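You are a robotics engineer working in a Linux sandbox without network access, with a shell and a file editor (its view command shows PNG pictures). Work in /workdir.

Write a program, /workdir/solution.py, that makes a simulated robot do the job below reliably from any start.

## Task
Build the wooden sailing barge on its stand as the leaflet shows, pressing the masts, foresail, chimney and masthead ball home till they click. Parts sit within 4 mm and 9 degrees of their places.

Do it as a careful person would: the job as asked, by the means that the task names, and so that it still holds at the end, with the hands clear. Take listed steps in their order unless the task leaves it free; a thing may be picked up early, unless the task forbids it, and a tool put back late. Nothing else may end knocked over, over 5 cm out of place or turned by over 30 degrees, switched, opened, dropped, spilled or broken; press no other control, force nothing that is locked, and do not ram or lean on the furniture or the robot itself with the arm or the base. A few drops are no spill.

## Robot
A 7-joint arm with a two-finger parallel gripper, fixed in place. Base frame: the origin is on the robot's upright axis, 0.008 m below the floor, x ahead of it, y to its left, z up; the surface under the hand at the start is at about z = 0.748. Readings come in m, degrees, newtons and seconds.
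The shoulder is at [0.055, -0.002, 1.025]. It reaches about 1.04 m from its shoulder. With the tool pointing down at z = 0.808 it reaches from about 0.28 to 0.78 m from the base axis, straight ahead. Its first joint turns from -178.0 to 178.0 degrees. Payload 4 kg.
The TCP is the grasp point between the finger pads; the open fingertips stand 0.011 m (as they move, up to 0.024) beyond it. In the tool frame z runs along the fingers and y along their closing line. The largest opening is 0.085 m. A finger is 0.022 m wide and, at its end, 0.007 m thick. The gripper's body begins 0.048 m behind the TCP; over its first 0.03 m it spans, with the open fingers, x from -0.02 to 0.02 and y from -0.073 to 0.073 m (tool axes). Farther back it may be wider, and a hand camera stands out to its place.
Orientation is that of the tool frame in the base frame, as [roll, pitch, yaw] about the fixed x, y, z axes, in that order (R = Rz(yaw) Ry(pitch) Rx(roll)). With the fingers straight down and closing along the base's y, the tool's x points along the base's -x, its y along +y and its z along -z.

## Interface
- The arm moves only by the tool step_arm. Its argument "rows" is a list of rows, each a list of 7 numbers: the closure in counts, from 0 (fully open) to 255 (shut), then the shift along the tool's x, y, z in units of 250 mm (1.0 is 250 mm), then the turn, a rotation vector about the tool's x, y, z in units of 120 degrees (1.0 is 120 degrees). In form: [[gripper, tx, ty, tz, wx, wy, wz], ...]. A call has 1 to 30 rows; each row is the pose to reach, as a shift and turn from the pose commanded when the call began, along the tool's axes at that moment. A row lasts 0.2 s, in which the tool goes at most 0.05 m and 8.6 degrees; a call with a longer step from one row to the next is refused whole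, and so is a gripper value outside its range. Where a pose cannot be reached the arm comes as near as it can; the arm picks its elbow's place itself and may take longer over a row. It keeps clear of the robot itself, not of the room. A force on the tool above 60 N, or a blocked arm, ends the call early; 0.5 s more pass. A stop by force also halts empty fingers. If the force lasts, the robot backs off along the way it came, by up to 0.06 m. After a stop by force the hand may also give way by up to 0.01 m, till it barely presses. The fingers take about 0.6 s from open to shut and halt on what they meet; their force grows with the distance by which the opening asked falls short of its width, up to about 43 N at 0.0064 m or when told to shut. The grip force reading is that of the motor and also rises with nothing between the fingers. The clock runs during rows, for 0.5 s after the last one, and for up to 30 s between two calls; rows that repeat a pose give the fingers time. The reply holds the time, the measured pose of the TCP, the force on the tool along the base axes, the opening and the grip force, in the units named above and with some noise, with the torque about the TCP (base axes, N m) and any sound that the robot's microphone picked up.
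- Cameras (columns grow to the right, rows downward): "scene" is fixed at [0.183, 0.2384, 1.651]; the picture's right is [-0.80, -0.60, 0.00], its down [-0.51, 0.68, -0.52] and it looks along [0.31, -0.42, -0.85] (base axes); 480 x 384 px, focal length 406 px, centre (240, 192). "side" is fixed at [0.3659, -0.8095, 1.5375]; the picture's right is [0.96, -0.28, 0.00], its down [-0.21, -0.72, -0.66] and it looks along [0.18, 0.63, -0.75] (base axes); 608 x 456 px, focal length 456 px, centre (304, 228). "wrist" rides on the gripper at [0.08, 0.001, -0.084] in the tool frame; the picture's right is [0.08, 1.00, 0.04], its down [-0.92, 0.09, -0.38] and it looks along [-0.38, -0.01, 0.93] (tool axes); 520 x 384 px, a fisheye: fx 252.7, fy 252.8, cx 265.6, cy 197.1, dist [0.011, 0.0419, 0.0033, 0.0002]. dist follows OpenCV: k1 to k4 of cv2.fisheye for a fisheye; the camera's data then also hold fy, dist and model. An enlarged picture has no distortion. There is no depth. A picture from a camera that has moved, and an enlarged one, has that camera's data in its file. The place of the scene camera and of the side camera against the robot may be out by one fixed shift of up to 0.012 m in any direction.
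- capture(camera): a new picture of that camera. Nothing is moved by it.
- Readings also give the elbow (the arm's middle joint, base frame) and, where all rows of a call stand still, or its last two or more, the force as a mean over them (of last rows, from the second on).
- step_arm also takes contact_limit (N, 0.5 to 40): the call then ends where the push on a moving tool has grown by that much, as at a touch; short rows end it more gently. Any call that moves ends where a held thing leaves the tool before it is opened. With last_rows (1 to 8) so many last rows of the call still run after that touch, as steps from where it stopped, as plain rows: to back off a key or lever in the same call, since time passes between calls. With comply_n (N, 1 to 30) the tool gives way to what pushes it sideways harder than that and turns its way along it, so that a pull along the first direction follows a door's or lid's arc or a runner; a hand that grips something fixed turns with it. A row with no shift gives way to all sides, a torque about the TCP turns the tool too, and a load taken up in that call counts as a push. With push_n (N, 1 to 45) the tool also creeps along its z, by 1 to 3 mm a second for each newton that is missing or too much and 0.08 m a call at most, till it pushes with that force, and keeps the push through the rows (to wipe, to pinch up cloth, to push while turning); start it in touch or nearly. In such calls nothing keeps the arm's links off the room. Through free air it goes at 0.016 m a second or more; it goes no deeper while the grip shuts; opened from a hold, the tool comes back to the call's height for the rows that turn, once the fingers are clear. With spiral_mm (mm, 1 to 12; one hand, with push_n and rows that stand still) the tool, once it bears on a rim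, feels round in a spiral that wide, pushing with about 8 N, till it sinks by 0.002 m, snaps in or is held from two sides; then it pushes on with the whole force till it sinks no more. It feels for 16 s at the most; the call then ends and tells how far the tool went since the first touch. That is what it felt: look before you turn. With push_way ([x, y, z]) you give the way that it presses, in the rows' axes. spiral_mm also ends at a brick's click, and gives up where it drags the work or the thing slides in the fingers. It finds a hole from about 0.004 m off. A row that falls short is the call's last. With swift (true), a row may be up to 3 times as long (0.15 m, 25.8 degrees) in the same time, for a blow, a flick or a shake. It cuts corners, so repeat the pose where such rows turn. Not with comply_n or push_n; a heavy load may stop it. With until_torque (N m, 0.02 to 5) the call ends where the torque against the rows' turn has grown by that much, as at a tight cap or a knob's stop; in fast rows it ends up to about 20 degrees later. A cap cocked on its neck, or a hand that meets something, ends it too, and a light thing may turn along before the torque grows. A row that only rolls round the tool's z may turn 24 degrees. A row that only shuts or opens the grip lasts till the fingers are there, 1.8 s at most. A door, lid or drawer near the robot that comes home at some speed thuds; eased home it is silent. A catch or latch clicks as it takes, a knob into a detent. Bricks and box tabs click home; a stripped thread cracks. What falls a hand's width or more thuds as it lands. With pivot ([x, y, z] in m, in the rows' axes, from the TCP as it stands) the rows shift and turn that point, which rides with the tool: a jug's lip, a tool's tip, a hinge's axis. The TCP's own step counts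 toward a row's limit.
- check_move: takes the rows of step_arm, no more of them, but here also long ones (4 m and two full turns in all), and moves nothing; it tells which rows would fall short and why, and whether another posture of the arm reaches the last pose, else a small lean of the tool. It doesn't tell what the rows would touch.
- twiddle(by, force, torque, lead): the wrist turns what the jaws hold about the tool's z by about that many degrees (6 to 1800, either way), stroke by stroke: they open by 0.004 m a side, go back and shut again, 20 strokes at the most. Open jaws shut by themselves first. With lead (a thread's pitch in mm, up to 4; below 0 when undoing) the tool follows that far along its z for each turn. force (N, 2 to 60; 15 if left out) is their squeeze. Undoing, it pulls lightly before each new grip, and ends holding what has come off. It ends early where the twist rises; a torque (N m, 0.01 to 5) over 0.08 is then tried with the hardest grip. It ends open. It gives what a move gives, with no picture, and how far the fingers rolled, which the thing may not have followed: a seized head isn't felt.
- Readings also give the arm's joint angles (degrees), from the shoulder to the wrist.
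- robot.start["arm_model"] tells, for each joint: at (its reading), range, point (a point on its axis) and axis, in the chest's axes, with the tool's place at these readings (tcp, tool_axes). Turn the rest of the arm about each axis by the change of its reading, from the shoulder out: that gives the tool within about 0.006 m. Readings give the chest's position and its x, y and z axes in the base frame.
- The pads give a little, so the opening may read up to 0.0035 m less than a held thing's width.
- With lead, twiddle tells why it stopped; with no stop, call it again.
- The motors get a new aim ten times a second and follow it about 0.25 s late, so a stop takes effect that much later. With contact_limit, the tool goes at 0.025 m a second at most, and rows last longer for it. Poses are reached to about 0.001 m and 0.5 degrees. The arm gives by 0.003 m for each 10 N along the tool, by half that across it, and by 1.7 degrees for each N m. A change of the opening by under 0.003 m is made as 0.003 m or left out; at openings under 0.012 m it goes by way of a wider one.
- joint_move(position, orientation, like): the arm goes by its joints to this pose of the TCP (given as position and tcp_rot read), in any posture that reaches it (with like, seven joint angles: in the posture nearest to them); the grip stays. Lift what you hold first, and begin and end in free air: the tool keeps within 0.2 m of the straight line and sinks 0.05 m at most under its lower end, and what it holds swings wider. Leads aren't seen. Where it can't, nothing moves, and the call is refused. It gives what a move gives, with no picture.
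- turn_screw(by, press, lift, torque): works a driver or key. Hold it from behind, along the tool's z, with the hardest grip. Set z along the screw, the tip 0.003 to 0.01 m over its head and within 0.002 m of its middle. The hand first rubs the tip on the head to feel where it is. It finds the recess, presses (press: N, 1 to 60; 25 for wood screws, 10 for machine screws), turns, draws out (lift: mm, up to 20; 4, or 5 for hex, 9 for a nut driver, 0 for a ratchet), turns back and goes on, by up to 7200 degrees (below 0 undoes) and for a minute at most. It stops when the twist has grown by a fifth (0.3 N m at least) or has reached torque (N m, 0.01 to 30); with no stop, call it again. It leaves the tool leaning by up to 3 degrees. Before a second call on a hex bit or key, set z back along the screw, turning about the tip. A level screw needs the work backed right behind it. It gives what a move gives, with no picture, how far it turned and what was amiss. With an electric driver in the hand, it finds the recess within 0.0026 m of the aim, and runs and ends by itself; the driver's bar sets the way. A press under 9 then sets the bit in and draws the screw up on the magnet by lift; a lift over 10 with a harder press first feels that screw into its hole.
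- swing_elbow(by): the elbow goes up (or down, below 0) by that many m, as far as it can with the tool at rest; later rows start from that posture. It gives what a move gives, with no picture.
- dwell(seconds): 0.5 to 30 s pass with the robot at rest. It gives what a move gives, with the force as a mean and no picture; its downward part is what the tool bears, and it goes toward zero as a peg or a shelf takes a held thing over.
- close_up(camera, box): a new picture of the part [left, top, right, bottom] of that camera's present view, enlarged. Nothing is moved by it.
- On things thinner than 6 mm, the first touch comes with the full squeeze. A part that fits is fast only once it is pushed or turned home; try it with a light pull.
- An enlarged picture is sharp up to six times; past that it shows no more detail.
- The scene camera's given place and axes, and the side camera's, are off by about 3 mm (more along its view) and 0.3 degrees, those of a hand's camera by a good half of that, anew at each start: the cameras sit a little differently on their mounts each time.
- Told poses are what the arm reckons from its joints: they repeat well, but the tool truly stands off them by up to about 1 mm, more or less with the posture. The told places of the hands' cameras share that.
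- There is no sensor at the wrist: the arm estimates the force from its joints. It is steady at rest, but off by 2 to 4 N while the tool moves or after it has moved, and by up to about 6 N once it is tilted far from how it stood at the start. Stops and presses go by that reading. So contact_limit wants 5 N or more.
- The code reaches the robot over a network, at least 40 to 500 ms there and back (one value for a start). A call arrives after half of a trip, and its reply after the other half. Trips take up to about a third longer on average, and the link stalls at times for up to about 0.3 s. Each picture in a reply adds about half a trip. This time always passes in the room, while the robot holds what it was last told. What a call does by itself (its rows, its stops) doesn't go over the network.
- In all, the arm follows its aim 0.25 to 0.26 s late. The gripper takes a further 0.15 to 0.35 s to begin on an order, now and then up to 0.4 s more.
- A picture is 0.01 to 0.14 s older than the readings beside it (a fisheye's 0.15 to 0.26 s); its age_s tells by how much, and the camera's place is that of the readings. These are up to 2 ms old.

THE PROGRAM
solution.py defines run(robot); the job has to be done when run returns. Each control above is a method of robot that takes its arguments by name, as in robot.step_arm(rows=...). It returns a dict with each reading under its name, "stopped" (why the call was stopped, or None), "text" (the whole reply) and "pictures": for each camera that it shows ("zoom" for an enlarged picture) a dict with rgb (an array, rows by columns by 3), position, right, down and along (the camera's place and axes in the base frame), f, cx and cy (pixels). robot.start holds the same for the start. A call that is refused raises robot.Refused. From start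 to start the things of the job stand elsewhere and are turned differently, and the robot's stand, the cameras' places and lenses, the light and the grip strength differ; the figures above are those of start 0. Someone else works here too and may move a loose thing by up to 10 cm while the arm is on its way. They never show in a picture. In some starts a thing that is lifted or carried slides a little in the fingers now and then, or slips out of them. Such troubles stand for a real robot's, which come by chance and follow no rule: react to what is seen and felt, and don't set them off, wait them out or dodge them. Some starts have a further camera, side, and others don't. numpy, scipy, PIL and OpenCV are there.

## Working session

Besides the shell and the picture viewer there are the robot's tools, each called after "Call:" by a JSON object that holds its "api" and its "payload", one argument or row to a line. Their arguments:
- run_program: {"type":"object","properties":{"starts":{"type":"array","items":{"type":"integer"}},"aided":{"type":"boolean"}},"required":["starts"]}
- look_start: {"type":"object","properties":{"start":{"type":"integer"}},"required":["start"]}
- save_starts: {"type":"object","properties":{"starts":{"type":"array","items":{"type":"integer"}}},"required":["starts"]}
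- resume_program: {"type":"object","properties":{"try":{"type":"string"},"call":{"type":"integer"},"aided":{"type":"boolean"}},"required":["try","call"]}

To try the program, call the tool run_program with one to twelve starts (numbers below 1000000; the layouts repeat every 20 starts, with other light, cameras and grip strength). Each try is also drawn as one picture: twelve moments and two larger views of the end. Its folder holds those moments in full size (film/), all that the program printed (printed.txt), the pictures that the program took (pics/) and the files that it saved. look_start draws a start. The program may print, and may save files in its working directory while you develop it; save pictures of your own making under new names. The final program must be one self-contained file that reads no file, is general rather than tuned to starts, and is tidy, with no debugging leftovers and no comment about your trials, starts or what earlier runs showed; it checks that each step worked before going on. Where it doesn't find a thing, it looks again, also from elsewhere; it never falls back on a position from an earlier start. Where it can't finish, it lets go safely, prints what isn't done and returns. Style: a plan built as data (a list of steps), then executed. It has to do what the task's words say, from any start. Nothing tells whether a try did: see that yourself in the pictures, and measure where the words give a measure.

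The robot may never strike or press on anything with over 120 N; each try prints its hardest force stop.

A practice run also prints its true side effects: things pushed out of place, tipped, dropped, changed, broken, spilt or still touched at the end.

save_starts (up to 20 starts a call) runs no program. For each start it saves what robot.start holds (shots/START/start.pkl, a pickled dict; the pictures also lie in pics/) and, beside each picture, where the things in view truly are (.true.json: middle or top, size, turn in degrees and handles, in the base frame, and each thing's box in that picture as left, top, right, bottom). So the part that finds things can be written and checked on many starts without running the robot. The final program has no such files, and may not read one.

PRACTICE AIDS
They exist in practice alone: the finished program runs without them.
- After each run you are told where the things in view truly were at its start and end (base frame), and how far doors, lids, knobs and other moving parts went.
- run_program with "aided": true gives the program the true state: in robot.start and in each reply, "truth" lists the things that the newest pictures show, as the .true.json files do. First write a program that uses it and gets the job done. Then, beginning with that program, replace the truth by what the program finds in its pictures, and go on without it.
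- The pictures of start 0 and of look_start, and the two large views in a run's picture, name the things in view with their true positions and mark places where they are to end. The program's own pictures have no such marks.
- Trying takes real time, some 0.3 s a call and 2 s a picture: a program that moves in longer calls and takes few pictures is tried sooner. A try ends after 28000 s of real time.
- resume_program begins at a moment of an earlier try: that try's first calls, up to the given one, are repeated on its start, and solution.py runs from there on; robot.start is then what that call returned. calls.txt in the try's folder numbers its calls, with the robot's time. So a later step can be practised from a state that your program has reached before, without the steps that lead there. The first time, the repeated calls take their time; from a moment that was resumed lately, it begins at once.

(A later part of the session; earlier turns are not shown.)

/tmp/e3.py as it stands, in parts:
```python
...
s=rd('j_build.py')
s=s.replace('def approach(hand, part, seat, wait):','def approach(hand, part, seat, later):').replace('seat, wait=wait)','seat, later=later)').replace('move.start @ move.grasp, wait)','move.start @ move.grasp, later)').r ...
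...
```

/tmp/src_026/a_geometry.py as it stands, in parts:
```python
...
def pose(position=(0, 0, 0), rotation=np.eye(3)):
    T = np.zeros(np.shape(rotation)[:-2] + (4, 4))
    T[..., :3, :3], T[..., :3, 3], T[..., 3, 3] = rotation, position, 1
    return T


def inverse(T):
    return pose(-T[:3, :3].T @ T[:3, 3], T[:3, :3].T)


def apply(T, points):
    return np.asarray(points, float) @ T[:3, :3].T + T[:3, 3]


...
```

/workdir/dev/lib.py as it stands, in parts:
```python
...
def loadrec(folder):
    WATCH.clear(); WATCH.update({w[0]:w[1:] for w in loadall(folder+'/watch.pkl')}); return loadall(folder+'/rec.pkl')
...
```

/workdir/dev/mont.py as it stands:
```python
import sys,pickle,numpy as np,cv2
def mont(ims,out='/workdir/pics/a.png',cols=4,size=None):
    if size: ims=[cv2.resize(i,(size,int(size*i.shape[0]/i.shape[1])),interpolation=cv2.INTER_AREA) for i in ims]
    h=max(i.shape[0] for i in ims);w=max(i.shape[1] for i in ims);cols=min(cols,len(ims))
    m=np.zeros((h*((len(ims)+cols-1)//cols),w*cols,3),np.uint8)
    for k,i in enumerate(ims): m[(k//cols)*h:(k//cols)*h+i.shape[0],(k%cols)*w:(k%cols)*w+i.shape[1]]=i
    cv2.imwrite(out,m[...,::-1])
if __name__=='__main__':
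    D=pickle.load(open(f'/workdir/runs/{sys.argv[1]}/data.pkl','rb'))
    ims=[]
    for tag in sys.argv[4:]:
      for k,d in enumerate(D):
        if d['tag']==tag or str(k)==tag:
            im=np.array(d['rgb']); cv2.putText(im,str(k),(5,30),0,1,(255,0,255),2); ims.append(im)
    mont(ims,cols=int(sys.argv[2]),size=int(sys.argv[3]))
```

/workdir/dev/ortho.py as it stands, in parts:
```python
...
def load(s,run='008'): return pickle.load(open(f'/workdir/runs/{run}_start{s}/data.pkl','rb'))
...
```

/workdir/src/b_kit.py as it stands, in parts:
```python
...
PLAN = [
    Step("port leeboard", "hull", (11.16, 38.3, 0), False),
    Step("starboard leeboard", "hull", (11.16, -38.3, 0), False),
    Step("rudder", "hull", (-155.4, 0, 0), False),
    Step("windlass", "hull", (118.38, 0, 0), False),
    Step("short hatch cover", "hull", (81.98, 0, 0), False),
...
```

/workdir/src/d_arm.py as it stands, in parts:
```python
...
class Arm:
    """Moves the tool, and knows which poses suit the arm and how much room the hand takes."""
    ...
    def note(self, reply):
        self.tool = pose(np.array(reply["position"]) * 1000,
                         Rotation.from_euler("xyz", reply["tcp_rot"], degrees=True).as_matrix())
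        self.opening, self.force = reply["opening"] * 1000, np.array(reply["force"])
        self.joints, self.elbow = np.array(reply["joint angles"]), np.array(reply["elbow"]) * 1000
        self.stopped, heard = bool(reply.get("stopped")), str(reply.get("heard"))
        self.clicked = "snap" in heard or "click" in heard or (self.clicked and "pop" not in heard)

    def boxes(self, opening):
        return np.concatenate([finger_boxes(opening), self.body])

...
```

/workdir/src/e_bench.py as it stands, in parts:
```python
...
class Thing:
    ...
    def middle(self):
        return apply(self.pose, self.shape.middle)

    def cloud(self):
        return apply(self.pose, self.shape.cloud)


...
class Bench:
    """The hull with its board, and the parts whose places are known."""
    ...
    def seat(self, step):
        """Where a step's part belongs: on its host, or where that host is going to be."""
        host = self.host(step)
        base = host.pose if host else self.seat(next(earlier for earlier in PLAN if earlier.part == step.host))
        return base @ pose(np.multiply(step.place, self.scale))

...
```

View /workdir/pics/a.png

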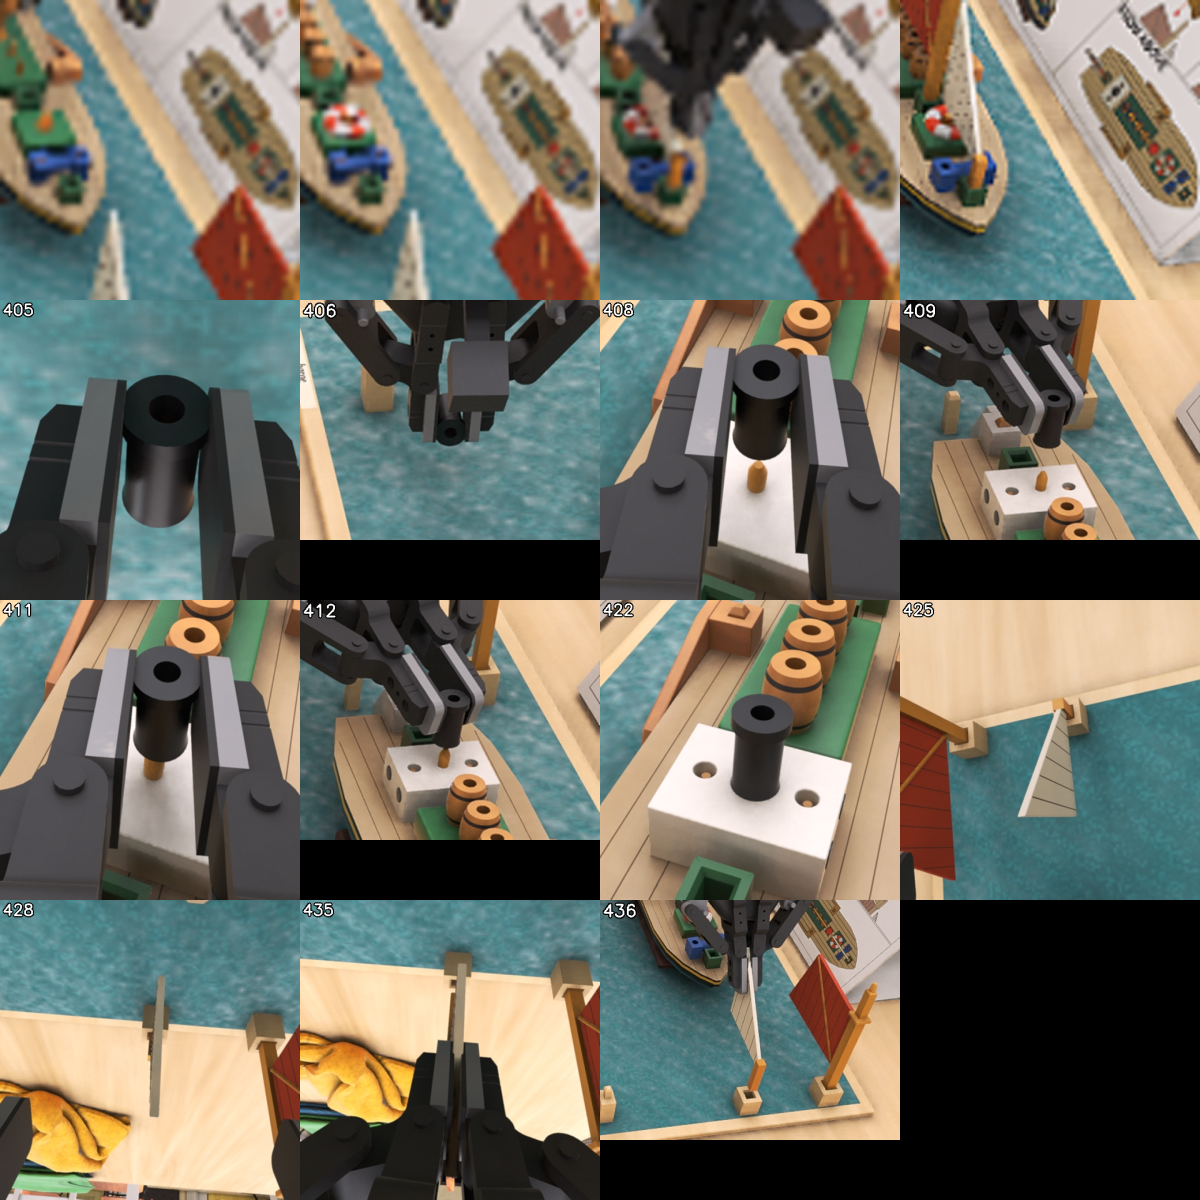

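```bash
cd /workdir && sed -n 1,60p dev/rec.py | cut -c1-200; cat src/h_hand.py
```

```text
# ---------------------------------------------------------------- DEV: recorder
import pickle as _pk, time as _time, traceback as _tb
_LOG = []
def LOG(*a):
    if not _LOG: _LOG.append(open('log.txt', 'w'))
    with np.printoptions(precision=2, suppress=True, linewidth=200):
        print(*[('%.2f' % x if isinstance(x, (float, np.floating)) else x) for x in a], file=_LOG[0], flush=True)
_TN = {'port leeboard': 'leeboard', 'starboard leeboard': 'leeboard', 'barrel': 'toy barrel', 'chimney': 'stove chimney'}
_DEV = {}
def TRUTH(p):
    t = _DEV.get('truth') or []
    t = t['things'] if isinstance(t, dict) else t
    c = [np.array(x['centre']) * 1000 for x in t if x['name'] == _TN.get(p.name, p.name)]
    return min((p.middle() - x for x in c), key=np.linalg.norm).round(1) if c else ''
def SHOW(tag, views, p):
    b = _DEV['b'].bench
    _pk.dump((tag, _DEV['rec'].n, [v.n for v in views], p.name, p.pose, p.score, [(q.name, q.pose, q.seated) for q in b.parts]), _DEV['show']); _DEV['show'].flush()
def DEVINIT(b):
    _DEV.update(b=b, show=open('show.pkl', 'wb'))
    _pk.dump((b.bench.hull.pose, b.bench.scale, b.mount), open('cal.pkl', 'wb'))
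    LOG('hull', b.bench.hull.pose[:3, 3], 'scale %.4f' % b.bench.scale, 'mount', b.mount[:3, 3])
_zoom = Hand.zoom
def _z(self, *a):
    v = _zoom(self, *a); v.n = _DEV['rec'].n; return v
Hand.zoom = _z
_watch = Hand.watch
def _w(self, *a):
    v = _watch(self, *a); v.n = _DEV['rec'].n
    with open('watch.pkl', 'ab') as f: _pk.dump((v.n, v.camera, cv2.imencode('.png', v.covered)[1], self.tool @ self.taken if self.held else None), f)
    return v
Hand.watch = _w
class Rec:
    def __init__(s, robot):
        s._r = robot; s.start = robot.start; s.Refused = robot.Refused; s.n = 0; _DEV['rec'] = s
        s.f = open('rec.pkl', 'wb'); s.dump('start', {}, robot.start)
    def dump(s, name, kw, r):
        r = dict(r)
        if 'pictures' in r:
            r['pictures'] = {k: dict(v, rgb=cv2.imencode('.png', np.asarray(v['rgb']), [cv2.IMWRITE_PNG_COMPRESSION, 1])[1]) for k, v in r['pictures'].items()}
        _pk.dump((name, kw, r), s.f); s.f.flush()
    def __getattr__(s, name):
        def call(**kw):
            try: r = getattr(s._r, name)(**kw)
            except s.Refused as e:
                LOG('REFUSED', name, e); raise
            s.n += 1; s.dump(name, kw, r)
            if r.get('truth'): _DEV['truth'] = r['truth']
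            extra = [l for l in r['text'].split('\n') if l.split(':')[0] not in ('t', 'position', 'tcp_rot', 'force', 'torque', 'opening', 'gripper_force', 'joint angles', 'elbow', 'chest position', '
            if 'position' in r: LOG('  #%d' % s.n, name, len(kw.get('rows', ())), {k: v for k, v in kw.items() if k not in ('rows', 'like', 'position', 'orientation', 'push_way')} or '', 't', r['t'], 
            else: LOG('  #%d' % s.n, name, kw.get('camera'))
            return r
        return call
_run = run
def run(robot):
    t = _time.time(); c = _time.process_time(); rec = Rec(robot)
    try: _run(rec)
    except Exception: print(_tb.format_exc()[-900:]); LOG(_tb.format_exc())
    print('calls', rec.n, 'real %.0f cpu %.0f' % (_time.time() - t, _time.process_time() - c))
# ---------------------------------------------------------------- getting about and looking

class Hand(Arm):
    """The arm with its camera, moving clear of what is on the bench."""

    def __init__(self, robot):
        super().__init__(robot)
        self.camera = inverse(self.tool) @ camera_pose(robot.start["pictures"]["wrist"])
        self.mount, self.scene_mount = np.eye(4), None
        self.bench = None
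        self.held, self.hold, self.taken, self.width = None, None, None, 0.0

    def follow(self, poses, **options):
        """Also keeps track of the held part, and notices when it is gone."""
        arrived, part = super().follow(poses, **options), self.held
        if part:
            part.pose = self.tool @ self.hold
            if self.opening < min(3.0, 0.35 * self.width):
                self.held = None
                self.bench.forget(part)
                raise Trouble("it slipped out of the fingers")
        return arrived

    def pinch(self):
        """The point between the fingers' ends."""
        return apply(self.tool, (0, 0, fingertip(self.width) - 6))

    def room(self, tool, points):
        room = self.bench.room(tool, self.boxes(self.opening), points)
        return min(room, self.bench.room(tool @ self.hold, self.held.shape.boxes, points)) if self.held else room

    def leg(self, a, b, stride=42.0):
        """Poses from one polar pose to another, close enough together for a row each."""
        step = b - a
        way = np.linalg.norm([np.radians(step[0]) * max(a[1], b[1]), step[1], step[2]])
        swing = abs(step[0]) + np.linalg.norm(step[3:]) * 1.1
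        return self.from_polar(np.linspace(a, b, int(max(way, swing * 5.2) / stride) + 2))

    def route(self, goal):
        """A low path to the goal that stays in reach and clear of everything, or None."""
        points = self.bench.obstacles(self.held)
        ends = self.polar(self.aim), self.polar(goal)
        needs = [self.room(T, points) - 0.7 for T in (self.aim, goal)]
        ways = sorted(itertools.product((0, 25, 55, 90, 140, 200, 270), (0, 25, 70, 180), (1, 0.5, 0)),
                      key=lambda way: way[0] + 0.7 * way[1] + 150 * (1 - way[2]))

        def passable(a, b, need):
            poses = self.leg(a, b, 14.0)
            stuck = np.isinf(self.strain(poses, SLACK + 2, self.cocked))
            return (not stuck[stuck.argmin() if a is ends[0] else 0:].any()
                    and all(self.room(T, points) > need for T in poses[1:]))

        for margin, (rise, draw_in, lean) in itertools.product((10.0, 4.0), ways):
            top = max(ends[0][2], ends[1][2]) + rise
            a, b = (np.r_[end[0], end[1] + np.clip(480 - end[1], -draw_in, draw_in), top, end[3:5] * lean, end[5]] for end in ends)
            if (passable(ends[0], a, min(margin, needs[0])) and passable(b, ends[1], min(margin, needs[1]))
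                    and passable(a, b, margin if rise else min(margin, max(5.0, min(needs))))):
                return np.concatenate([self.leg(p, q)[1:] for p, q in ((ends[0], a), (a, b), (b, ends[1]))])
        return None

    def cock_wrist(self, goal, cocked):
        """A hand that lies level, pointing outwards, needs the wrist cocked back; that is changed high over the boat."""
        if cocked and not self.cocked:
            self.travel(self.rest())
            self.jump(shifted(goal, (self.bench.table + 450 - goal[2, 3]) * Z), True)
        elif self.cocked and not cocked:
            self.move(shifted(self.aim, (self.bench.table + 450 - self.aim[2, 3]) * Z))
            self.jump(self.rest())

    def travel(self, goal):
        drooping, cocked = (self.strain(goal, SLACK, way) for way in (False, True))
        for _ in range(3):
            if apart(goal, self.aim)[1] > 15:
                self.cock_wrist(goal, bool(cocked + COCKING_COST < drooping))
            self.raise_elbow()
            path = self.route(goal)
            if path is None:
                break
            if self.follow(path):
                return
            struck = self.stopped or np.linalg.norm(self.force) > 10
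            self.unwind()
            if struck:
                break
        raise Trouble("there is no clear way for the arm")

    def rest(self):
        """An easy pose high over the table, on the arm's present bearing."""
        bearing, *_, spin = self.polar(self.aim)
        return self.from_polar([bearing, 400, self.bench.table + 300, 0, 0, np.clip(spin, -90, 90)])[0]

    def unwind(self):
        """Rises into free air and brings the elbow back up."""
        high = self.rest()
        self.cock_wrist(high, False)
        self.move(shifted(self.aim, np.clip(high[2, 3] - 20 - self.aim[2, 3], 0, 80) * Z))
        self.move(pose(high[:3, 3], self.aim[:3, :3]))
        self.jump(high)

    def close_up(self, camera, place, point, half):
        """An enlarged picture of a camera at a place, showing half mm to each side of a point."""
        lens, local = self.robot.start["pictures"][camera], apply(inverse(place), point)
        flat = (local[:2] + half * np.array([(-1, 0), (1, 0), (0, -1), (0, 1)])) / local[2]
        if camera == "wrist":
            flat = cv2.fisheye.distortPoints(flat[None], np.eye(3), np.array(lens["dist"], float))[0]
        pixels, size = flat * lens["f"] + (lens["cx"], lens["cy"]), np.array(np.shape(lens["rgb"])[1::-1])
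        box = np.r_[pixels.min(0).clip(0, size - 30), pixels.max(0).clip(30, size)]
        return self.robot.close_up(camera=camera, box=box.tolist())["pictures"]["zoom"]

    def watch(self, point, half):
        """An enlarged picture of the fixed camera, whose place is set right by the hull where that shows."""
        picture = self.close_up("scene", self.scene_mount @ camera_pose(self.robot.start["pictures"]["scene"]), point, half)
        view, hull = View(picture, np.eye(4), self.scene_mount), self.bench.hull
        joints = np.array([self.shoulder, self.elbow, apply(self.tool, -WRIST_TO_TCP * Z)])[:, None]
        joints = joints + box_corners(np.full((1, 3, 2), (-45, 45)))
        view.paint(view.covered, [*np.hstack([joints[:2], joints[1:]]), *apply(self.tool, box_corners(self.boxes(self.opening)))], 2)
        T = fit_pose(hull.shape, hull.pose, [view], trust(0.5, 0.01), (2.0, 1.0), most=1500,
                     blockers=self.bench.blockers(hull, self.bench.board))
        LOG('watch', T[:3, 3] - hull.pose[:3, 3])  # DEV
        view.remount(hull.pose @ inverse(T) @ self.scene_mount)
        return view

    def zoom(self, point, half, patience=3):
        """An enlarged picture of the hand's camera, taken with the arm at rest."""
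        picture = self.close_up("wrist", self.tool @ self.camera, point, half)
        before, self.tool = self.tool, camera_pose(picture) @ inverse(self.camera)
        if apart(before, self.tool)[0] > 0.6 and patience:
            return self.zoom(point, half, patience - 1)
        view = View(picture, self.tool, self.mount)
        view.paint(view.covered, apply(self.tool, box_corners(finger_boxes(self.opening))), 1 + view.f / 200)
        return view

    def look(self, point, half, distance, sight=-Z, spin=None):
        """Brings the camera to look at a point, as nearly along the wished line of sight as the arm allows."""
        self.cock_wrist(self.aim, False)
        bearing = self.polar(pose(point, DOWNWARD))[0]
        spin = self.polar(self.aim)[5] if spin is None else spin
        turns = np.array(list(itertools.product([bearing], [0], [0], (-25, 0, 25), range(-60, 21, 10), spin + np.arange(-120, 121, 30))))
        options = []
        for slant, farther in itertools.product((-5, 10, 20), (0, 70, 160)):
            tools = self.from_polar(turns)
            ray = turn(Y, -slant) @ Z
            tools[:, :3, 3] = point - tools[:, :3, :3] @ (self.camera[:3, 3] + (distance + farther) * ray)
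            costs = self.strain(tools) + angle(tools[:, :3, :3] @ ray, sight) / 15 + abs(turns[:, 5] - spin) / 90
            options += zip(costs + farther / 50 + (slant < 0), tools)
        points = self.bench.obstacles(self.held)
        for cost, tool in sorted(options, key=lambda option: option[0])[:600]:
            if np.isfinite(cost) and self.room(tool, points) > 12 and self.route(tool) is not None:
                self.travel(tool)
                return self.zoom(point, half)
        raise Trouble("the camera cannot get there")
```

```bash
cd /workdir && grep -n -A8 "^def gap" src/*.py | cut -c1-170; cat > /tmp/w3.py <<'EOF'
exec(open('/workdir/dev/lib.py').read())
d='/workdir/runs/035_start105'; T,k,m=pickle.load(open(d+'/cal.pkl','rb')); b=Bench(T,k); rec=loadrec(d)
step=[s for s in PLAN if s.part=='windlass'][0]; w=Thing('windlass',b.shapes['windlass'],b.seat(step))
class R: pass
r=R(); r.start=rec[0][2]; a=Arm(r)
for n in range(372,439):
    name,kw,rep=rec[n]
    if 'position' not in rep: continue
    before=a.tool; a.note(rep)
    if 'rows' not in kw: continue
    P=[before@pose(np.array(x[1:4])*250,Rotation.from_rotvec(np.array(x[4:7])*120,degrees=True).as_matrix()) for x in kw['rows']]
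    def dist(T):
        p=apply(inverse(T),w.cloud())[:,None]; B=a.boxes(a.opening)
        return np.linalg.norm(np.maximum(np.maximum(B[:,:,0]-p,p-B[:,:,1]),0),axis=-1).min()
    if n>372: print(n,rep['t'],'clear %.0f'%min(dist(T) for T in P),'tcp dist %.0f'%min(np.linalg.norm(T[:3,3]-w.middle()) for T in P), end=' | ')
EOF
python3 /tmp/w3.py
```

```text
src/e_bench.py:15:def gap(frame, boxes, points, limit=15.0):
src/e_bench.py-16-    """The least distance from boxes, given in a frame, to a cloud of points; negative where they cut in."""
src/e_bench.py-17-    local = apply(inverse(frame), points)
src/e_bench.py-18-    local = local[((local > boxes[..., 0].min(0) - limit) & (local < boxes[..., 1].max(0) + limit)).all(1)]
src/e_bench.py-19-    beyond = np.maximum(boxes[:, None, :, 0] - local, local - boxes[:, None, :, 1])
src/e_bench.py-20-    worst = beyond.max(2)
src/e_bench.py-21-    near = worst < limit
src/e_bench.py-22-    return (np.linalg.norm(np.maximum(beyond[near], 0), axis=1) + np.minimum(worst[near], 0)).min(initial=limit)
src/e_bench.py-23-
373 671.8 clear 2 tcp dist 49 | 374 673.5 clear 15 tcp dist 59 | 375 675.4 clear 56 tcp dist 85 | 377 680.0 clear 56 tcp dist 84 | 380 689.5 clear 319 tcp dist 438 | 382 694.8 clear 390 tcp dist 478 | 383 696.0 clear 387 tcp dist 477 | 384 699.1 clear 384 tcp dist 476 | 385 701.0 clear 385 tcp dist 477 | 386 702.7 clear 384 tcp dist 476 | 387 704.2 clear 385 tcp dist 475 | 390 709.4 clear 233 tcp dist 316 | 391 713.2 clear 228 tcp dist 317 | 392 714.9 clear 228 tcp dist 318 | 393 716.8 clear 230 tcp dist 318 | 394 718.9 clear 235 tcp dist 320 | 395 721.8 clear 185 tcp dist 307 | 397 726.7 clear 171 tcp dist 294 | 399 730.2 clear 176 tcp dist 295 | 400 731.5 clear 177 tcp dist 298 | 401 734.8 clear 172 tcp dist 299 | 402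 736.5 clear 172 tcp dist 305 | 403 738.2 clear 173 tcp dist 304 | 404 739.7 clear 180 tcp dist 304 | 407 744.7 clear 191 tcp dist 233 | 410 747.2 clear 188 tcp dist 226 | 413 750.8 clear 185 tcp dist 223 | 414 752.5 clear 185 tcp dist 223 | 415 756.2 clear 184 tcp dist 223 | 416 759.9 clear 184 tcp dist 223 | 417 763.6 clear 184 tcp dist 222 | 418 765.9 clear 185 tcp dist 223 | 419 767.4 clear 184 tcp dist 223 | 420 769.1 clear 198 tcp dist 237 | 421 771.2 clear 235 tcp dist 266 | 424 778.6 clear 80 tcp dist 110 | 426 783.6 clear 65 tcp dist 131 | 427 787.3 clear 65 tcp dist 113 | 429 790.2 clear 83 tcp dist 114 | 430 791.5 clear 67 tcp dist 111 | 431 794.6 clear 37 tcp dist 110 | 432 796.3 clear 37 tcp dist 112 | 433 798.0 clear 41 tcp dist 113 | 434 799.5 clear 59 tcp dist 121 | 438 804.3 clear 88 tcp dist 124 | 
```

```bash
cd /workdir && sed -n 1,201p src/c_vision.py
```

```text
# ---------------------------------------------------------------- pictures and edge fitting

Match = namedtuple("Match", "index normal offset strength rising miss")


def camera_pose(picture):
    axes = np.array([picture["right"], picture["down"], picture["along"]], float).T
    return pose(np.array(picture["position"]) * 1000, Rotation.from_matrix(axes).as_matrix())


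class View:
    """An undistorted picture, with the camera's pose and the tool's pose when it was taken."""

    def __init__(self, picture, tool, mount=np.eye(4)):
        self.told, self.tool = camera_pose(picture), tool
        self.remount(mount)
        self.f = picture["f"]
        self.centre = np.array([picture["cx"], picture["cy"]]) - 0.5
        self.rgb = np.asarray(picture["rgb"])
        self.size = np.array(self.rgb.shape[1::-1])
        self.smooth = cv2.GaussianBlur(self.rgb.astype(np.float32), (0, 0), 1.0)
        self.covered = np.zeros(self.rgb.shape[:2], np.uint8)

    def remount(self, mount):
        """Corrects the camera's told pose by a small motion in the tool's frame."""
        self.camera = self.tool @ mount @ inverse(self.tool) @ self.told
        self.eye = self.camera[:3, 3]

    def project(self, points):
        local = (points - self.eye) @ self.camera[:3, :3]
        return local[..., :2] / np.maximum(local[..., 2:], 5.0) * self.f + self.centre

    def rays(self, pixels):
        flat = (np.asarray(pixels, float) - self.centre) / self.f
        return unit(np.concatenate([flat, np.ones_like(flat[..., :1])], -1) @ self.camera[:3, :3].T)

    def on_level(self, pixels, z):
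        rays = self.rays(pixels)
        return self.eye + rays * (z - self.eye[2]) / np.minimum(rays[..., 2:], -0.02)

    def zoom_at(self, point):
        """Pixels per millimetre at a point."""
        return self.f / max((point - self.eye) @ self.camera[:3, 2], 5.0)

    def shows(self, pixels, border=4):
        inside = ((pixels > border) & (pixels < self.size - 1 - border)).all(-1)
        return inside & (self.pick(self.covered, pixels) == 0)

    def pick(self, image, pixels):
        at = np.clip(np.rint(pixels).astype(int), 0, self.size - 1)
        return image[at[..., 1], at[..., 0]]

    def paint(self, mask, solids, grow=0):
        for corners in solids:
            outline = cv2.convexHull(np.rint(self.project(corners)).astype(np.int32))
            cv2.fillConvexPoly(mask, outline, 1)
            if grow:
                cv2.polylines(mask, [outline], True, 1, 2 * int(grow) + 1)
        return mask


def in_sight(points, view, blockers):
    """Which points lie in the picture, and behind none of the blockers (pairs of shape and pose)."""
    keep = view.shows(view.project(points))
    sight = unit(points - view.eye)
    for other, at in blockers:
        offset = apply(at, other.middle) - view.eye
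        test = keep & (offset @ offset - (sight @ offset) ** 2 < other.radius ** 2)
        if test.any():
            keep[test] = ~other.hides(apply(inverse(at), points[test]), apply(inverse(at), view.eye))
    return keep


def match_edges(shape, T, view, reach, most=400, blockers=()):
    """Looks across each visible model edge, up to reach mm, for the likeliest edge in the picture."""
    index = shape.visible_dots(apply(inverse(T), view.eye), most)
    points = apply(T, shape.dots[index])
    keep = in_sight(points, view, blockers)
    index, points = index[keep], points[keep]
    if len(index) < 5:
        return None
    pixels = view.project(points)
    along = unit(view.project(points + 0.1 * shape.tangents[index] @ T[:3, :3].T) - pixels)
    normal = along[:, ::-1] * (1, -1)
    span = int(np.clip(reach * view.zoom_at(points.mean(0)), 3, 40))
    steps = np.arange(-span - 2, span + 3)
    grid = (pixels[:, None, None] + steps[:, None] * normal[:, None, None]
            + np.array([-2, 0, 2])[:, None, None] * along[:, None, None]).astype(np.float32)
    strips = cv2.remap(view.smooth, grid.reshape(len(index), -1, 2), None, cv2.INTER_LINEAR,
                       borderMode=cv2.BORDER_REPLICATE).reshape(len(index), 3, -1, 3)
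    profile = strips.mean(1)
    change = (profile[:, 2:] - profile[:, :-2]) / 2
    across = np.linalg.norm(change, axis=2)
    aslant = np.linalg.norm(strips[:, 2, 2:-2] - strips[:, 0, 2:-2], axis=2) / 4
    middle = across[:, 1:-1]
    peak = (middle >= across[:, :-2]) & (middle >= across[:, 2:]) & (aslant < 0.45 * middle + 0.3)
    merit = np.where(peak, middle / (middle + 6.0), 0) * np.exp(-0.8 * (steps[2:-2] / span) ** 2)
    rows, best = np.arange(len(index)), merit.argmax(1)
    before, top, after = (across[rows, best + k] for k in range(3))
    miss = best - span + np.clip((before - after) / (2 * (before - 2 * top + after) - 1e-6), -0.5, 0.5)
    strength = np.where(peak[rows, best] & view.shows(pixels + miss[:, None] * normal), top, 0)
    return Match(index, normal, (pixels * normal).sum(1) + miss, strength,
                 np.sign(change[rows, best].sum(1)), miss)


def edge_errors(shape, T, view, match):
    """The matched dots, their distances from their picture edges, and how those grow as the dots move."""
    points = apply(T, shape.dots[match.index])
    local = (points - view.eye) @ view.camera[:3, :3]
    flat = local[:, :2] / local[:, 2:]
    error = ((flat * view.f + view.centre) * match.normal).sum(1) - match.offset
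    slope = np.c_[match.normal, -(flat * match.normal).sum(1)] * view.f / local[:, 2:]
    return points, error, slope @ view.camera[:3, :3].T


def edge_weights(match, error, tolerance):
    return match.strength ** 2 / (match.strength ** 2 + 6.0) / (1 + (error / tolerance) ** 2) ** 2


def trust(shift, tilt, axes=np.eye(3)):
    """How firmly a pose is known beforehand: spreads in mm and degrees along and about the given axes."""
    weight = np.zeros((6, 6))
    weight[:3, :3] = axes / np.square(np.broadcast_to(shift, 3)) @ axes.T
    weight[3:, 3:] = axes / np.square(np.radians(np.broadcast_to(tilt, 3))) @ axes.T
    return weight


def fit_pose(shape, T, views, prior, reaches=(3.0, 1.5, 0.8), anchor=None, pivot=None, most=300, blockers=()):
    """Moves a shape till its edges lie on those of the pictures; the prior ties it to the anchor pose."""
    anchor = T if anchor is None else anchor
    pivot = shape.middle if pivot is None else pivot
    for reach in reaches:
        matches = [(view, match_edges(shape, T, view, reach, most, blockers)) for view in views]
        for narrowing in (1.0, 0.6, 0.35):
            centre = apply(T, pivot)
            away = np.r_[centre - apply(anchor, pivot), cv2.Rodrigues(T[:3, :3] @ anchor[:3, :3].T)[0].ravel()]
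            matrix, pull = prior.copy(), prior @ away
            for view, match in matches:
                if match is not None:
                    points, error, slope = edge_errors(shape, T, view, match)
                    tolerance = max(1.2, reach * narrowing * view.zoom_at(centre))
                    weight = edge_weights(match, error, tolerance) * min(1, 60 / len(error)) / tolerance
                    rows = np.c_[slope, np.cross(points - centre, slope)]
                    matrix += rows.T * weight @ rows
                    pull += rows.T @ (weight * error)
            step = -np.linalg.solve(matrix, pull)
            T = shifted(turned_about(T, centre, cv2.Rodrigues(step[3:])[0]), step[:3])
    return T


def edge_support(shape, T, views, blockers=()):
    """The share of a shape's visible edges that the pictures bear out."""
    found = []
    for view in views:
        match = match_edges(shape, T, view, 0.6, 300, blockers)
        if match is not None:
            tolerance = max(1.3, 0.45 * view.zoom_at(apply(T, shape.middle)))
            found.append(match.strength ** 2 / (match.strength ** 2 + 3.0) * np.exp(-(match.miss / tolerance) ** 4))
    return float(np.concatenate(found).mean()) if found else 0.0


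class EdgeChart:
    """For each of twelve directions, how near every pixel is to a picture edge that runs that way."""

    def __init__(self, view, spread):
        self.view = view
        across, down = (cv2.Sobel(view.smooth, cv2.CV_32F, *order) for order in ((1, 0), (0, 1)))
        edges = cv2.Canny(np.int16(across), np.int16(down), 18, 40, L2gradient=True) > 0
        heading = np.arctan2(2 * (across * down).sum(2), (across ** 2 - down ** 2).sum(2)) / (2 * np.pi) * 12
        self.nearness = np.array([
            np.exp(-(cv2.distanceTransform(np.uint8(~(edges & (abs((heading - k + 6) % 12 - 6) < 1.3))),
                                           cv2.DIST_L2, 3).clip(0, 5 * spread) / spread) ** 2) for k in range(12)])
        self.nearness[:, view.covered > 0] = 0.3
        self.nearness = np.uint8(self.nearness * 255)

    def scores(self, shape, T, shifts, most):
        """How near a shape's edges come to the picture's, for each of some shifts."""
        view = self.view
        index = shape.visible_dots(apply(inverse(T), view.eye), most)
        points = apply(T, shape.dots[index])
        pixels = view.project(points)
        along = view.project(points + 0.1 * shape.tangents[index] @ T[:3, :3].T) - pixels
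        heading = np.rint(np.arctan2(along[:, 0], -along[:, 1]) / np.pi * 12).astype(int) % 12
        middle = apply(T, shape.middle)
        cells, offsets = (np.rint(p).astype(int) @ (1, view.size[0])
                          for p in (pixels, view.project(middle + shifts) - view.project(middle)))
        nearness = self.nearness.take((cells + heading * view.size.prod())[:, None] + offsets, mode="clip")
        return nearness.sum(0) / 255 / max(len(index), 1)


def foremost(trials, count=None):
    """The best of some pairs of score and pose, in falling order."""
    return sorted(trials, key=lambda trial: -trial[0])[:count]


def best_shift(charts, shape, T, shifts, most=90):
    """The score and pose of the shift that brings a shape's edges nearest to those of some pictures."""
    scores = np.mean([chart.scores(shape, T, shifts, most) for chart in charts], 0)
    return scores.max(), shifted(T, shifts[scores.argmax()])
```

```bash
cd /workdir && sed -n 24,125p src/e_bench.py; sed -n 36,69p src/i_survey.py | grep -v "# DEV"; grep -n "seated" src/*.py dev/sim*.py | cut -c1-140
```

```text
class Bench:
    """The hull with its board, and the parts whose places are known."""

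    def __init__(self, T, scale):
        self.scale = scale
        self.hull = Thing("hull", Shape(hull_pieces(), scale), T)
        self.board = Thing("board", Shape(board_pieces(), scale, 3.0), T)
        self.shapes = {name: Shape(design.pieces, scale) for name, design in KIT.items()}
        self.parts = []
        self.holders = {name: T @ pose(np.multiply((x, y, WATER), scale)) for name, (x, y, _) in HOLDERS.items()}
        self.last_loss = self.at((0, -130, WATER))
        self.table, self.water = self.at((0, 0, TABLE))[2], self.at((0, 0, WATER))[2]
        self.leaflet = self.at([(x, 140 + 0.3 * h, TABLE + h) for x in range(-230, 265, 12) for h in range(0, 305, 12)])

    def at(self, points):
        return apply(self.board.pose, np.multiply(points, self.scale))

    def local(self, points):
        return apply(inverse(self.board.pose), points) / self.scale

    def off_board(self, points):
        """How far points lie outside the board's outline; negative inside."""
        x, y, _ = np.moveaxis(self.local(points), -1, 0)
        return np.max([BOARD[0] - x, x - BOARD[1], BOARD[2] - y, y - BOARD[3]], 0)

    def in_bounds(self, points):
        """Whether points are over the board or the table close round it, on this side of the leaflet."""
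        return (self.off_board(points) < 210) & (self.local(points)[..., 1] < 135)

    def height(self, points):
        """How high points are above the board or the table under them."""
        return points[..., 2] - np.where(self.off_board(points) < 0, self.water, self.table)

    def things(self, *without):
        return [thing for thing in [self.hull, self.board] + self.parts if thing not in without]

    def blockers(self, *without):
        return [(thing.shape, thing.pose) for thing in self.things(*without)]

    def obstacles(self, *without):
        fixtures = [self.leaflet, apply(self.board.pose, self.board.shape.dots)]
        return np.concatenate(fixtures + [thing.cloud() for thing in self.things(self.board, *without)])

    def room(self, frame, boxes, points):
        return min(gap(frame, boxes, points), self.height(apply(frame, box_corners(boxes))).min())

    def expect_masts(self):
        """Till they have been seen, the masts are taken to stand in the board's holders."""
        self.parts += [Thing(name, self.shapes[name], T) for name, T in self.holders.items()]

    def loose(self, name):
        return [part for part in self.parts if part.name == name and not part.seated]

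    def missing(self):
        return list((Counter(step.part for step in PLAN) - Counter(part.name for part in self.parts)).elements())

    def forget(self, part):
        self.parts.remove(part)
        self.last_loss = np.r_[part.middle()[:2], self.water]

    def boat(self):
        return [self.hull] + [part for part in self.parts if part.seated]

    def host(self, step):
        return next((thing for thing in self.boat() if thing.name == step.host), None)

    def seat(self, step):
        """Where a step's part belongs: on its host, or where that host is going to be."""
        host = self.host(step)
        base = host.pose if host else self.seat(next(earlier for earlier in PLAN if earlier.part == step.host))
        return base @ pose(np.multiply(step.place, self.scale))

    def foreseen(self, step):
        """The bench as it will be when a step's turn has come."""
        later = copy.copy(self)
        built = [Thing(earlier.part, self.shapes[earlier.part], self.seat(earlier)) for earlier in PLAN[:PLAN.index(step)]]
        later.parts = built + [part for part in self.parts if all(part.name != other.name for other in built)]
        return later


def is_water(rgb):
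    hue, saturation, _ = np.moveaxis(cv2.cvtColor(np.float32(rgb) / 255, cv2.COLOR_RGB2HSV), -1, 0)
    return (hue > 150) & (hue < 220) & (saturation > 0.15)


def find_board(view, level):
    """The rough pose of the hull, from the printed water round it, and how well that water shows."""
    cell, count = 6.0, 75
    xs, ys = np.arange(-200, 1500, cell), np.arange(-1100, 1100, cell)
    ground = np.stack([*np.meshgrid(xs, ys), np.full((len(ys), len(xs)), level)], -1)
    pixels = view.project(ground)
    seen = np.float32(view.shows(pixels) * np.where(view.pick(is_water(view.smooth), pixels), 1, -0.5))
    patch = np.stack(np.meshgrid(*[np.arange(-count, count + 1) * cell] * 2), -1)
    best = (0.0, None)
    for yaw in range(0, 360, 2):
        x, y = np.moveaxis(patch @ turn(Z, yaw)[:2, :2], -1, 0)
        outside = np.max([BOARD[0] - x, x - BOARD[1], BOARD[2] - y, y - BOARD[3]], 0) + 10
        pattern = np.float32(np.select([(abs(x) < 150) & (abs(y) < 50), outside < 0, outside < 40], [-1, 1, -1]))
        _, score, _, (column, row) = cv2.minMaxLoc(cv2.matchTemplate(seen, pattern / abs(pattern).sum(), cv2.TM_CCORR))
        if score > best[0]:
            best = score, pose(ground[row + count, column + count] - WATER * Z, turn(Z, yaw))
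def measure_scene_camera(hand):
    """Finds the fixed camera's true place by the measured hull, with the arm drawn back."""
    hull = hand.bench.hull
    hand.travel(hand.rest())
    picture = hand.close_up("scene", camera_pose(hand.robot.start["pictures"]["scene"]), hull.pose[:3, 3], 190)
    view = View(picture, np.eye(4))
    _, T = place_level(hull.shape, hull.pose, view)
    T = fit_pose(hull.shape, T, [view], trust(8, 0.3), anchor=hull.pose, most=1500)
    if edge_support(hull.shape, T, [view]) > LIKELY:
        hand.scene_mount = hull.pose @ inverse(T)


def find_boat_again(hand):
    """The board lies loose on the table and the boat on the board: finds both where they have slid."""
    bench = hand.bench
    hull, board, blockers = bench.hull, bench.board, bench.blockers(bench.hull, bench.board)
    whole = hand.look(hull.pose[:3, 3], 370, 380, spin=0)
    support, T = place_level(board.shape, board.pose, whole, blockers=bench.blockers(board))
    if support > LIKELY and np.greater(apart(T, board.pose), (4, 1)).any():
        board.pose = T
    _, T = place_level(hull.shape, hull.pose, hand.zoom(hull.pose[:3, 3], 220), blockers=blockers)
    views = [hand.look(apply(T, (x, 0, 0)), 80, 260, T[:3, :3] @ (0, 0.4, -1), 0) for x in (-110, 110)]
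    blockers = [(shape, T @ inverse(hull.pose) @ at) for shape, at in blockers]
    T = fit_pose(hull.shape, T, views, trust((9, 9, 0.03), (0.03, 0.03, 3)), most=1500, blockers=blockers)
    if edge_support(hull.shape, T, views, blockers) < LIKELY:
        raise Trouble("the hull is not where it was")
    motion = T @ inverse(hull.pose)
    for thing in bench.boat():
        thing.pose = motion @ thing.pose


src/b_kit.py:2:# The hull's frame has its origin on the deck, x towards the bow and y to port. A seated part has the
src/e_bench.py:6:        self.seated = False
src/e_bench.py:76:        return [part for part in self.parts if part.name == name and not part.seated]
src/e_bench.py:86:        return [self.hull] + [part for part in self.parts if part.seated]
src/j_build.py:34:    bench.parts = [part for part in bench.parts if part.seated or upheld(bench, part)]
src/j_build.py:507:    """One go at a step; tells whether the part is seated. One that has dropped right onto its seat is left there."""
src/j_build.py:517:    part.pose, part.seated, hand.clicked = bench.seat(step) @ variant, True, False
dev/sim.py:81:                if action is fit_part: p.pose=h.bench.seat(step); p.seated=True
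dev/simmast.py:13:            p=b.loose(s.part)[0]; p.pose=b.seat(s); p.seated=True
```

```bash
cd /workdir && grep -n -A14 "^def colour_support" src/f_spot.py; grep -n -A6 "^def agreement" src/f_spot.py; grep -n "LIKELY *[,=].*=" src/*.py | head -3; sed -n 1,13p src/e_bench.py; grep -n -A14 "^def recviews" dev/lib.py | cut -c1-220; sed -n 60,90p dev/sim.py | cut -c1-200
```

```text
30:def colour_support(shape, T, views, blockers=()):
31-    """The share of a shape's visible skin that has the right colour in the pictures."""
32-    found = [np.zeros(1)]
33-    for view in views:
34-        eye = apply(inverse(T), view.eye)
35-        index = np.flatnonzero((unit(eye - shape.skin) * shape.normals).sum(1) > 0.4)
36-        index = index[::len(index) // 150 + 1]
37-        index = index[~shape.hides(shape.skin[index], eye) & in_sight(apply(T, shape.skin[index]), view, blockers)]
38-        rgb = view.pick(view.smooth, view.project(apply(T, shape.skin[index])))
39-        found += [likeness(rgb[shape.colours[index] == colour], colour) for colour in set(shape.colours[index])]
40-    return float(np.concatenate(found).mean())
41-
42-
43-def agreement(shape, T, views, blockers=()):
44-    return edge_support(shape, T, views, blockers) * min(1.0, 0.3 + colour_support(shape, T, views, blockers))
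43:def agreement(shape, T, views, blockers=()):
44-    return edge_support(shape, T, views, blockers) * min(1.0, 0.3 + colour_support(shape, T, views, blockers))
45-
46-
47-def buried(shape, T, blockers):
48-    """The share of a shape's top and sides that would lie within other things."""
49-    inner = apply(T, (shape.skin - 2 * shape.normals)[shape.normals @ T[2, :3] > -0.5][::5])
# ---------------------------------------------------------------- what stands on the table

class Thing:
    def __init__(self, name, shape, T, score=0.0):
        self.name, self.shape, self.pose, self.score = name, shape, T, score
        self.seated = False

    def middle(self):
        return apply(self.pose, self.shape.middle)

    def cloud(self):
        return apply(self.pose, self.shape.cloud)

23:def recviews(rec,mount=np.eye(4),which=None):
24-    V={}; c0=inverse(toolof(rec[0][2]))@camera_pose(rec[0][2]['pictures']['wrist'])
25-    for n,(name,kw,r) in enumerate(rec):
26-        if 'position' in r: tool=toolof(r); op=r['opening']*1000
27-        if name=='close_up' and (which is None or n in which):
28-            if kw['camera']!='wrist':
29-                v=V[n]=View(pic(r['pictures']['zoom']),np.eye(4)); v.n=n; v.truth=r.get('truth')
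30-                if n in WATCH: v.remount(WATCH[n][0]@inverse(v.told)); v.covered=cv2.imdecode(WATCH[n][1],0)
31-                continue
32-            tool=camera_pose(r['pictures']['zoom'])@inverse(c0); v=V[n]=View(pic(r['pictures']['zoom']),tool,mount); v.truth=r.get('truth'); v.n=n
33-            v.paint(v.covered,apply(tool,box_corners(finger_boxes(op))),1+v.f/200)
34-    return V
35-TN={'port leeboard':'leeboard','starboard leeboard':'leeboard','barrel':'toy barrel','chimney':'stove chimney'}
36-def things(t): return t['things'] if isinstance(t,dict) else (t or [])
37-def versus(p,truth):
def LOG(*a):
    if VERB and a[0] in('take',): _LOG(*a)
def one(seed):
    global COST,h
    COST=[]; h=mk(seed); t=time.time(); bad=[]; slow=[]
    for action in (set_aside,fit_part):
        for step in PLAN:
            t1=time.time()
            try:
                for k in range(7):
                    try:
                        if action(h,step): break
                    except Cramped:
                        COST.append(('DRAG'+step.part,99))
                        if h.held or k>2: raise
                else: raise Trouble('loop')
            except Trouble as e:
                import traceback; tb=traceback.extract_tb(e.__traceback__)
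                p=h.held or h.bench.loose(step.part)[0]
                bad.append('%s/%s: %s @%s up%s at%s'%(action.__name__[:3],step.part,str(e)[9:25],'>'.join(x.name for x in tb[2:]),p.pose[2,:3].round(1),h.bench.local(p.pose[:3,3]).round())); h.held=No
                h.aim=h.tool=h.from_polar([0,400,h.bench.table+300,0,0,0])[0]
                if action is fit_part: p.pose=h.bench.seat(step); p.seated=True
            if time.time()-t1>25: slow.append('%s %.0fs'%(step.part[:8],time.time()-t1))
    print(seed,'takes',len(COST),'%.0fs'%(time.time()-t),[(n[:6],round(float(c),1)) for n,c in COST if c>4],slow,*bad,flush=True)
if __name__=='__main__':
    for seed in range(int(sys.argv[1]),int(sys.argv[2])+1): one(seed)
```

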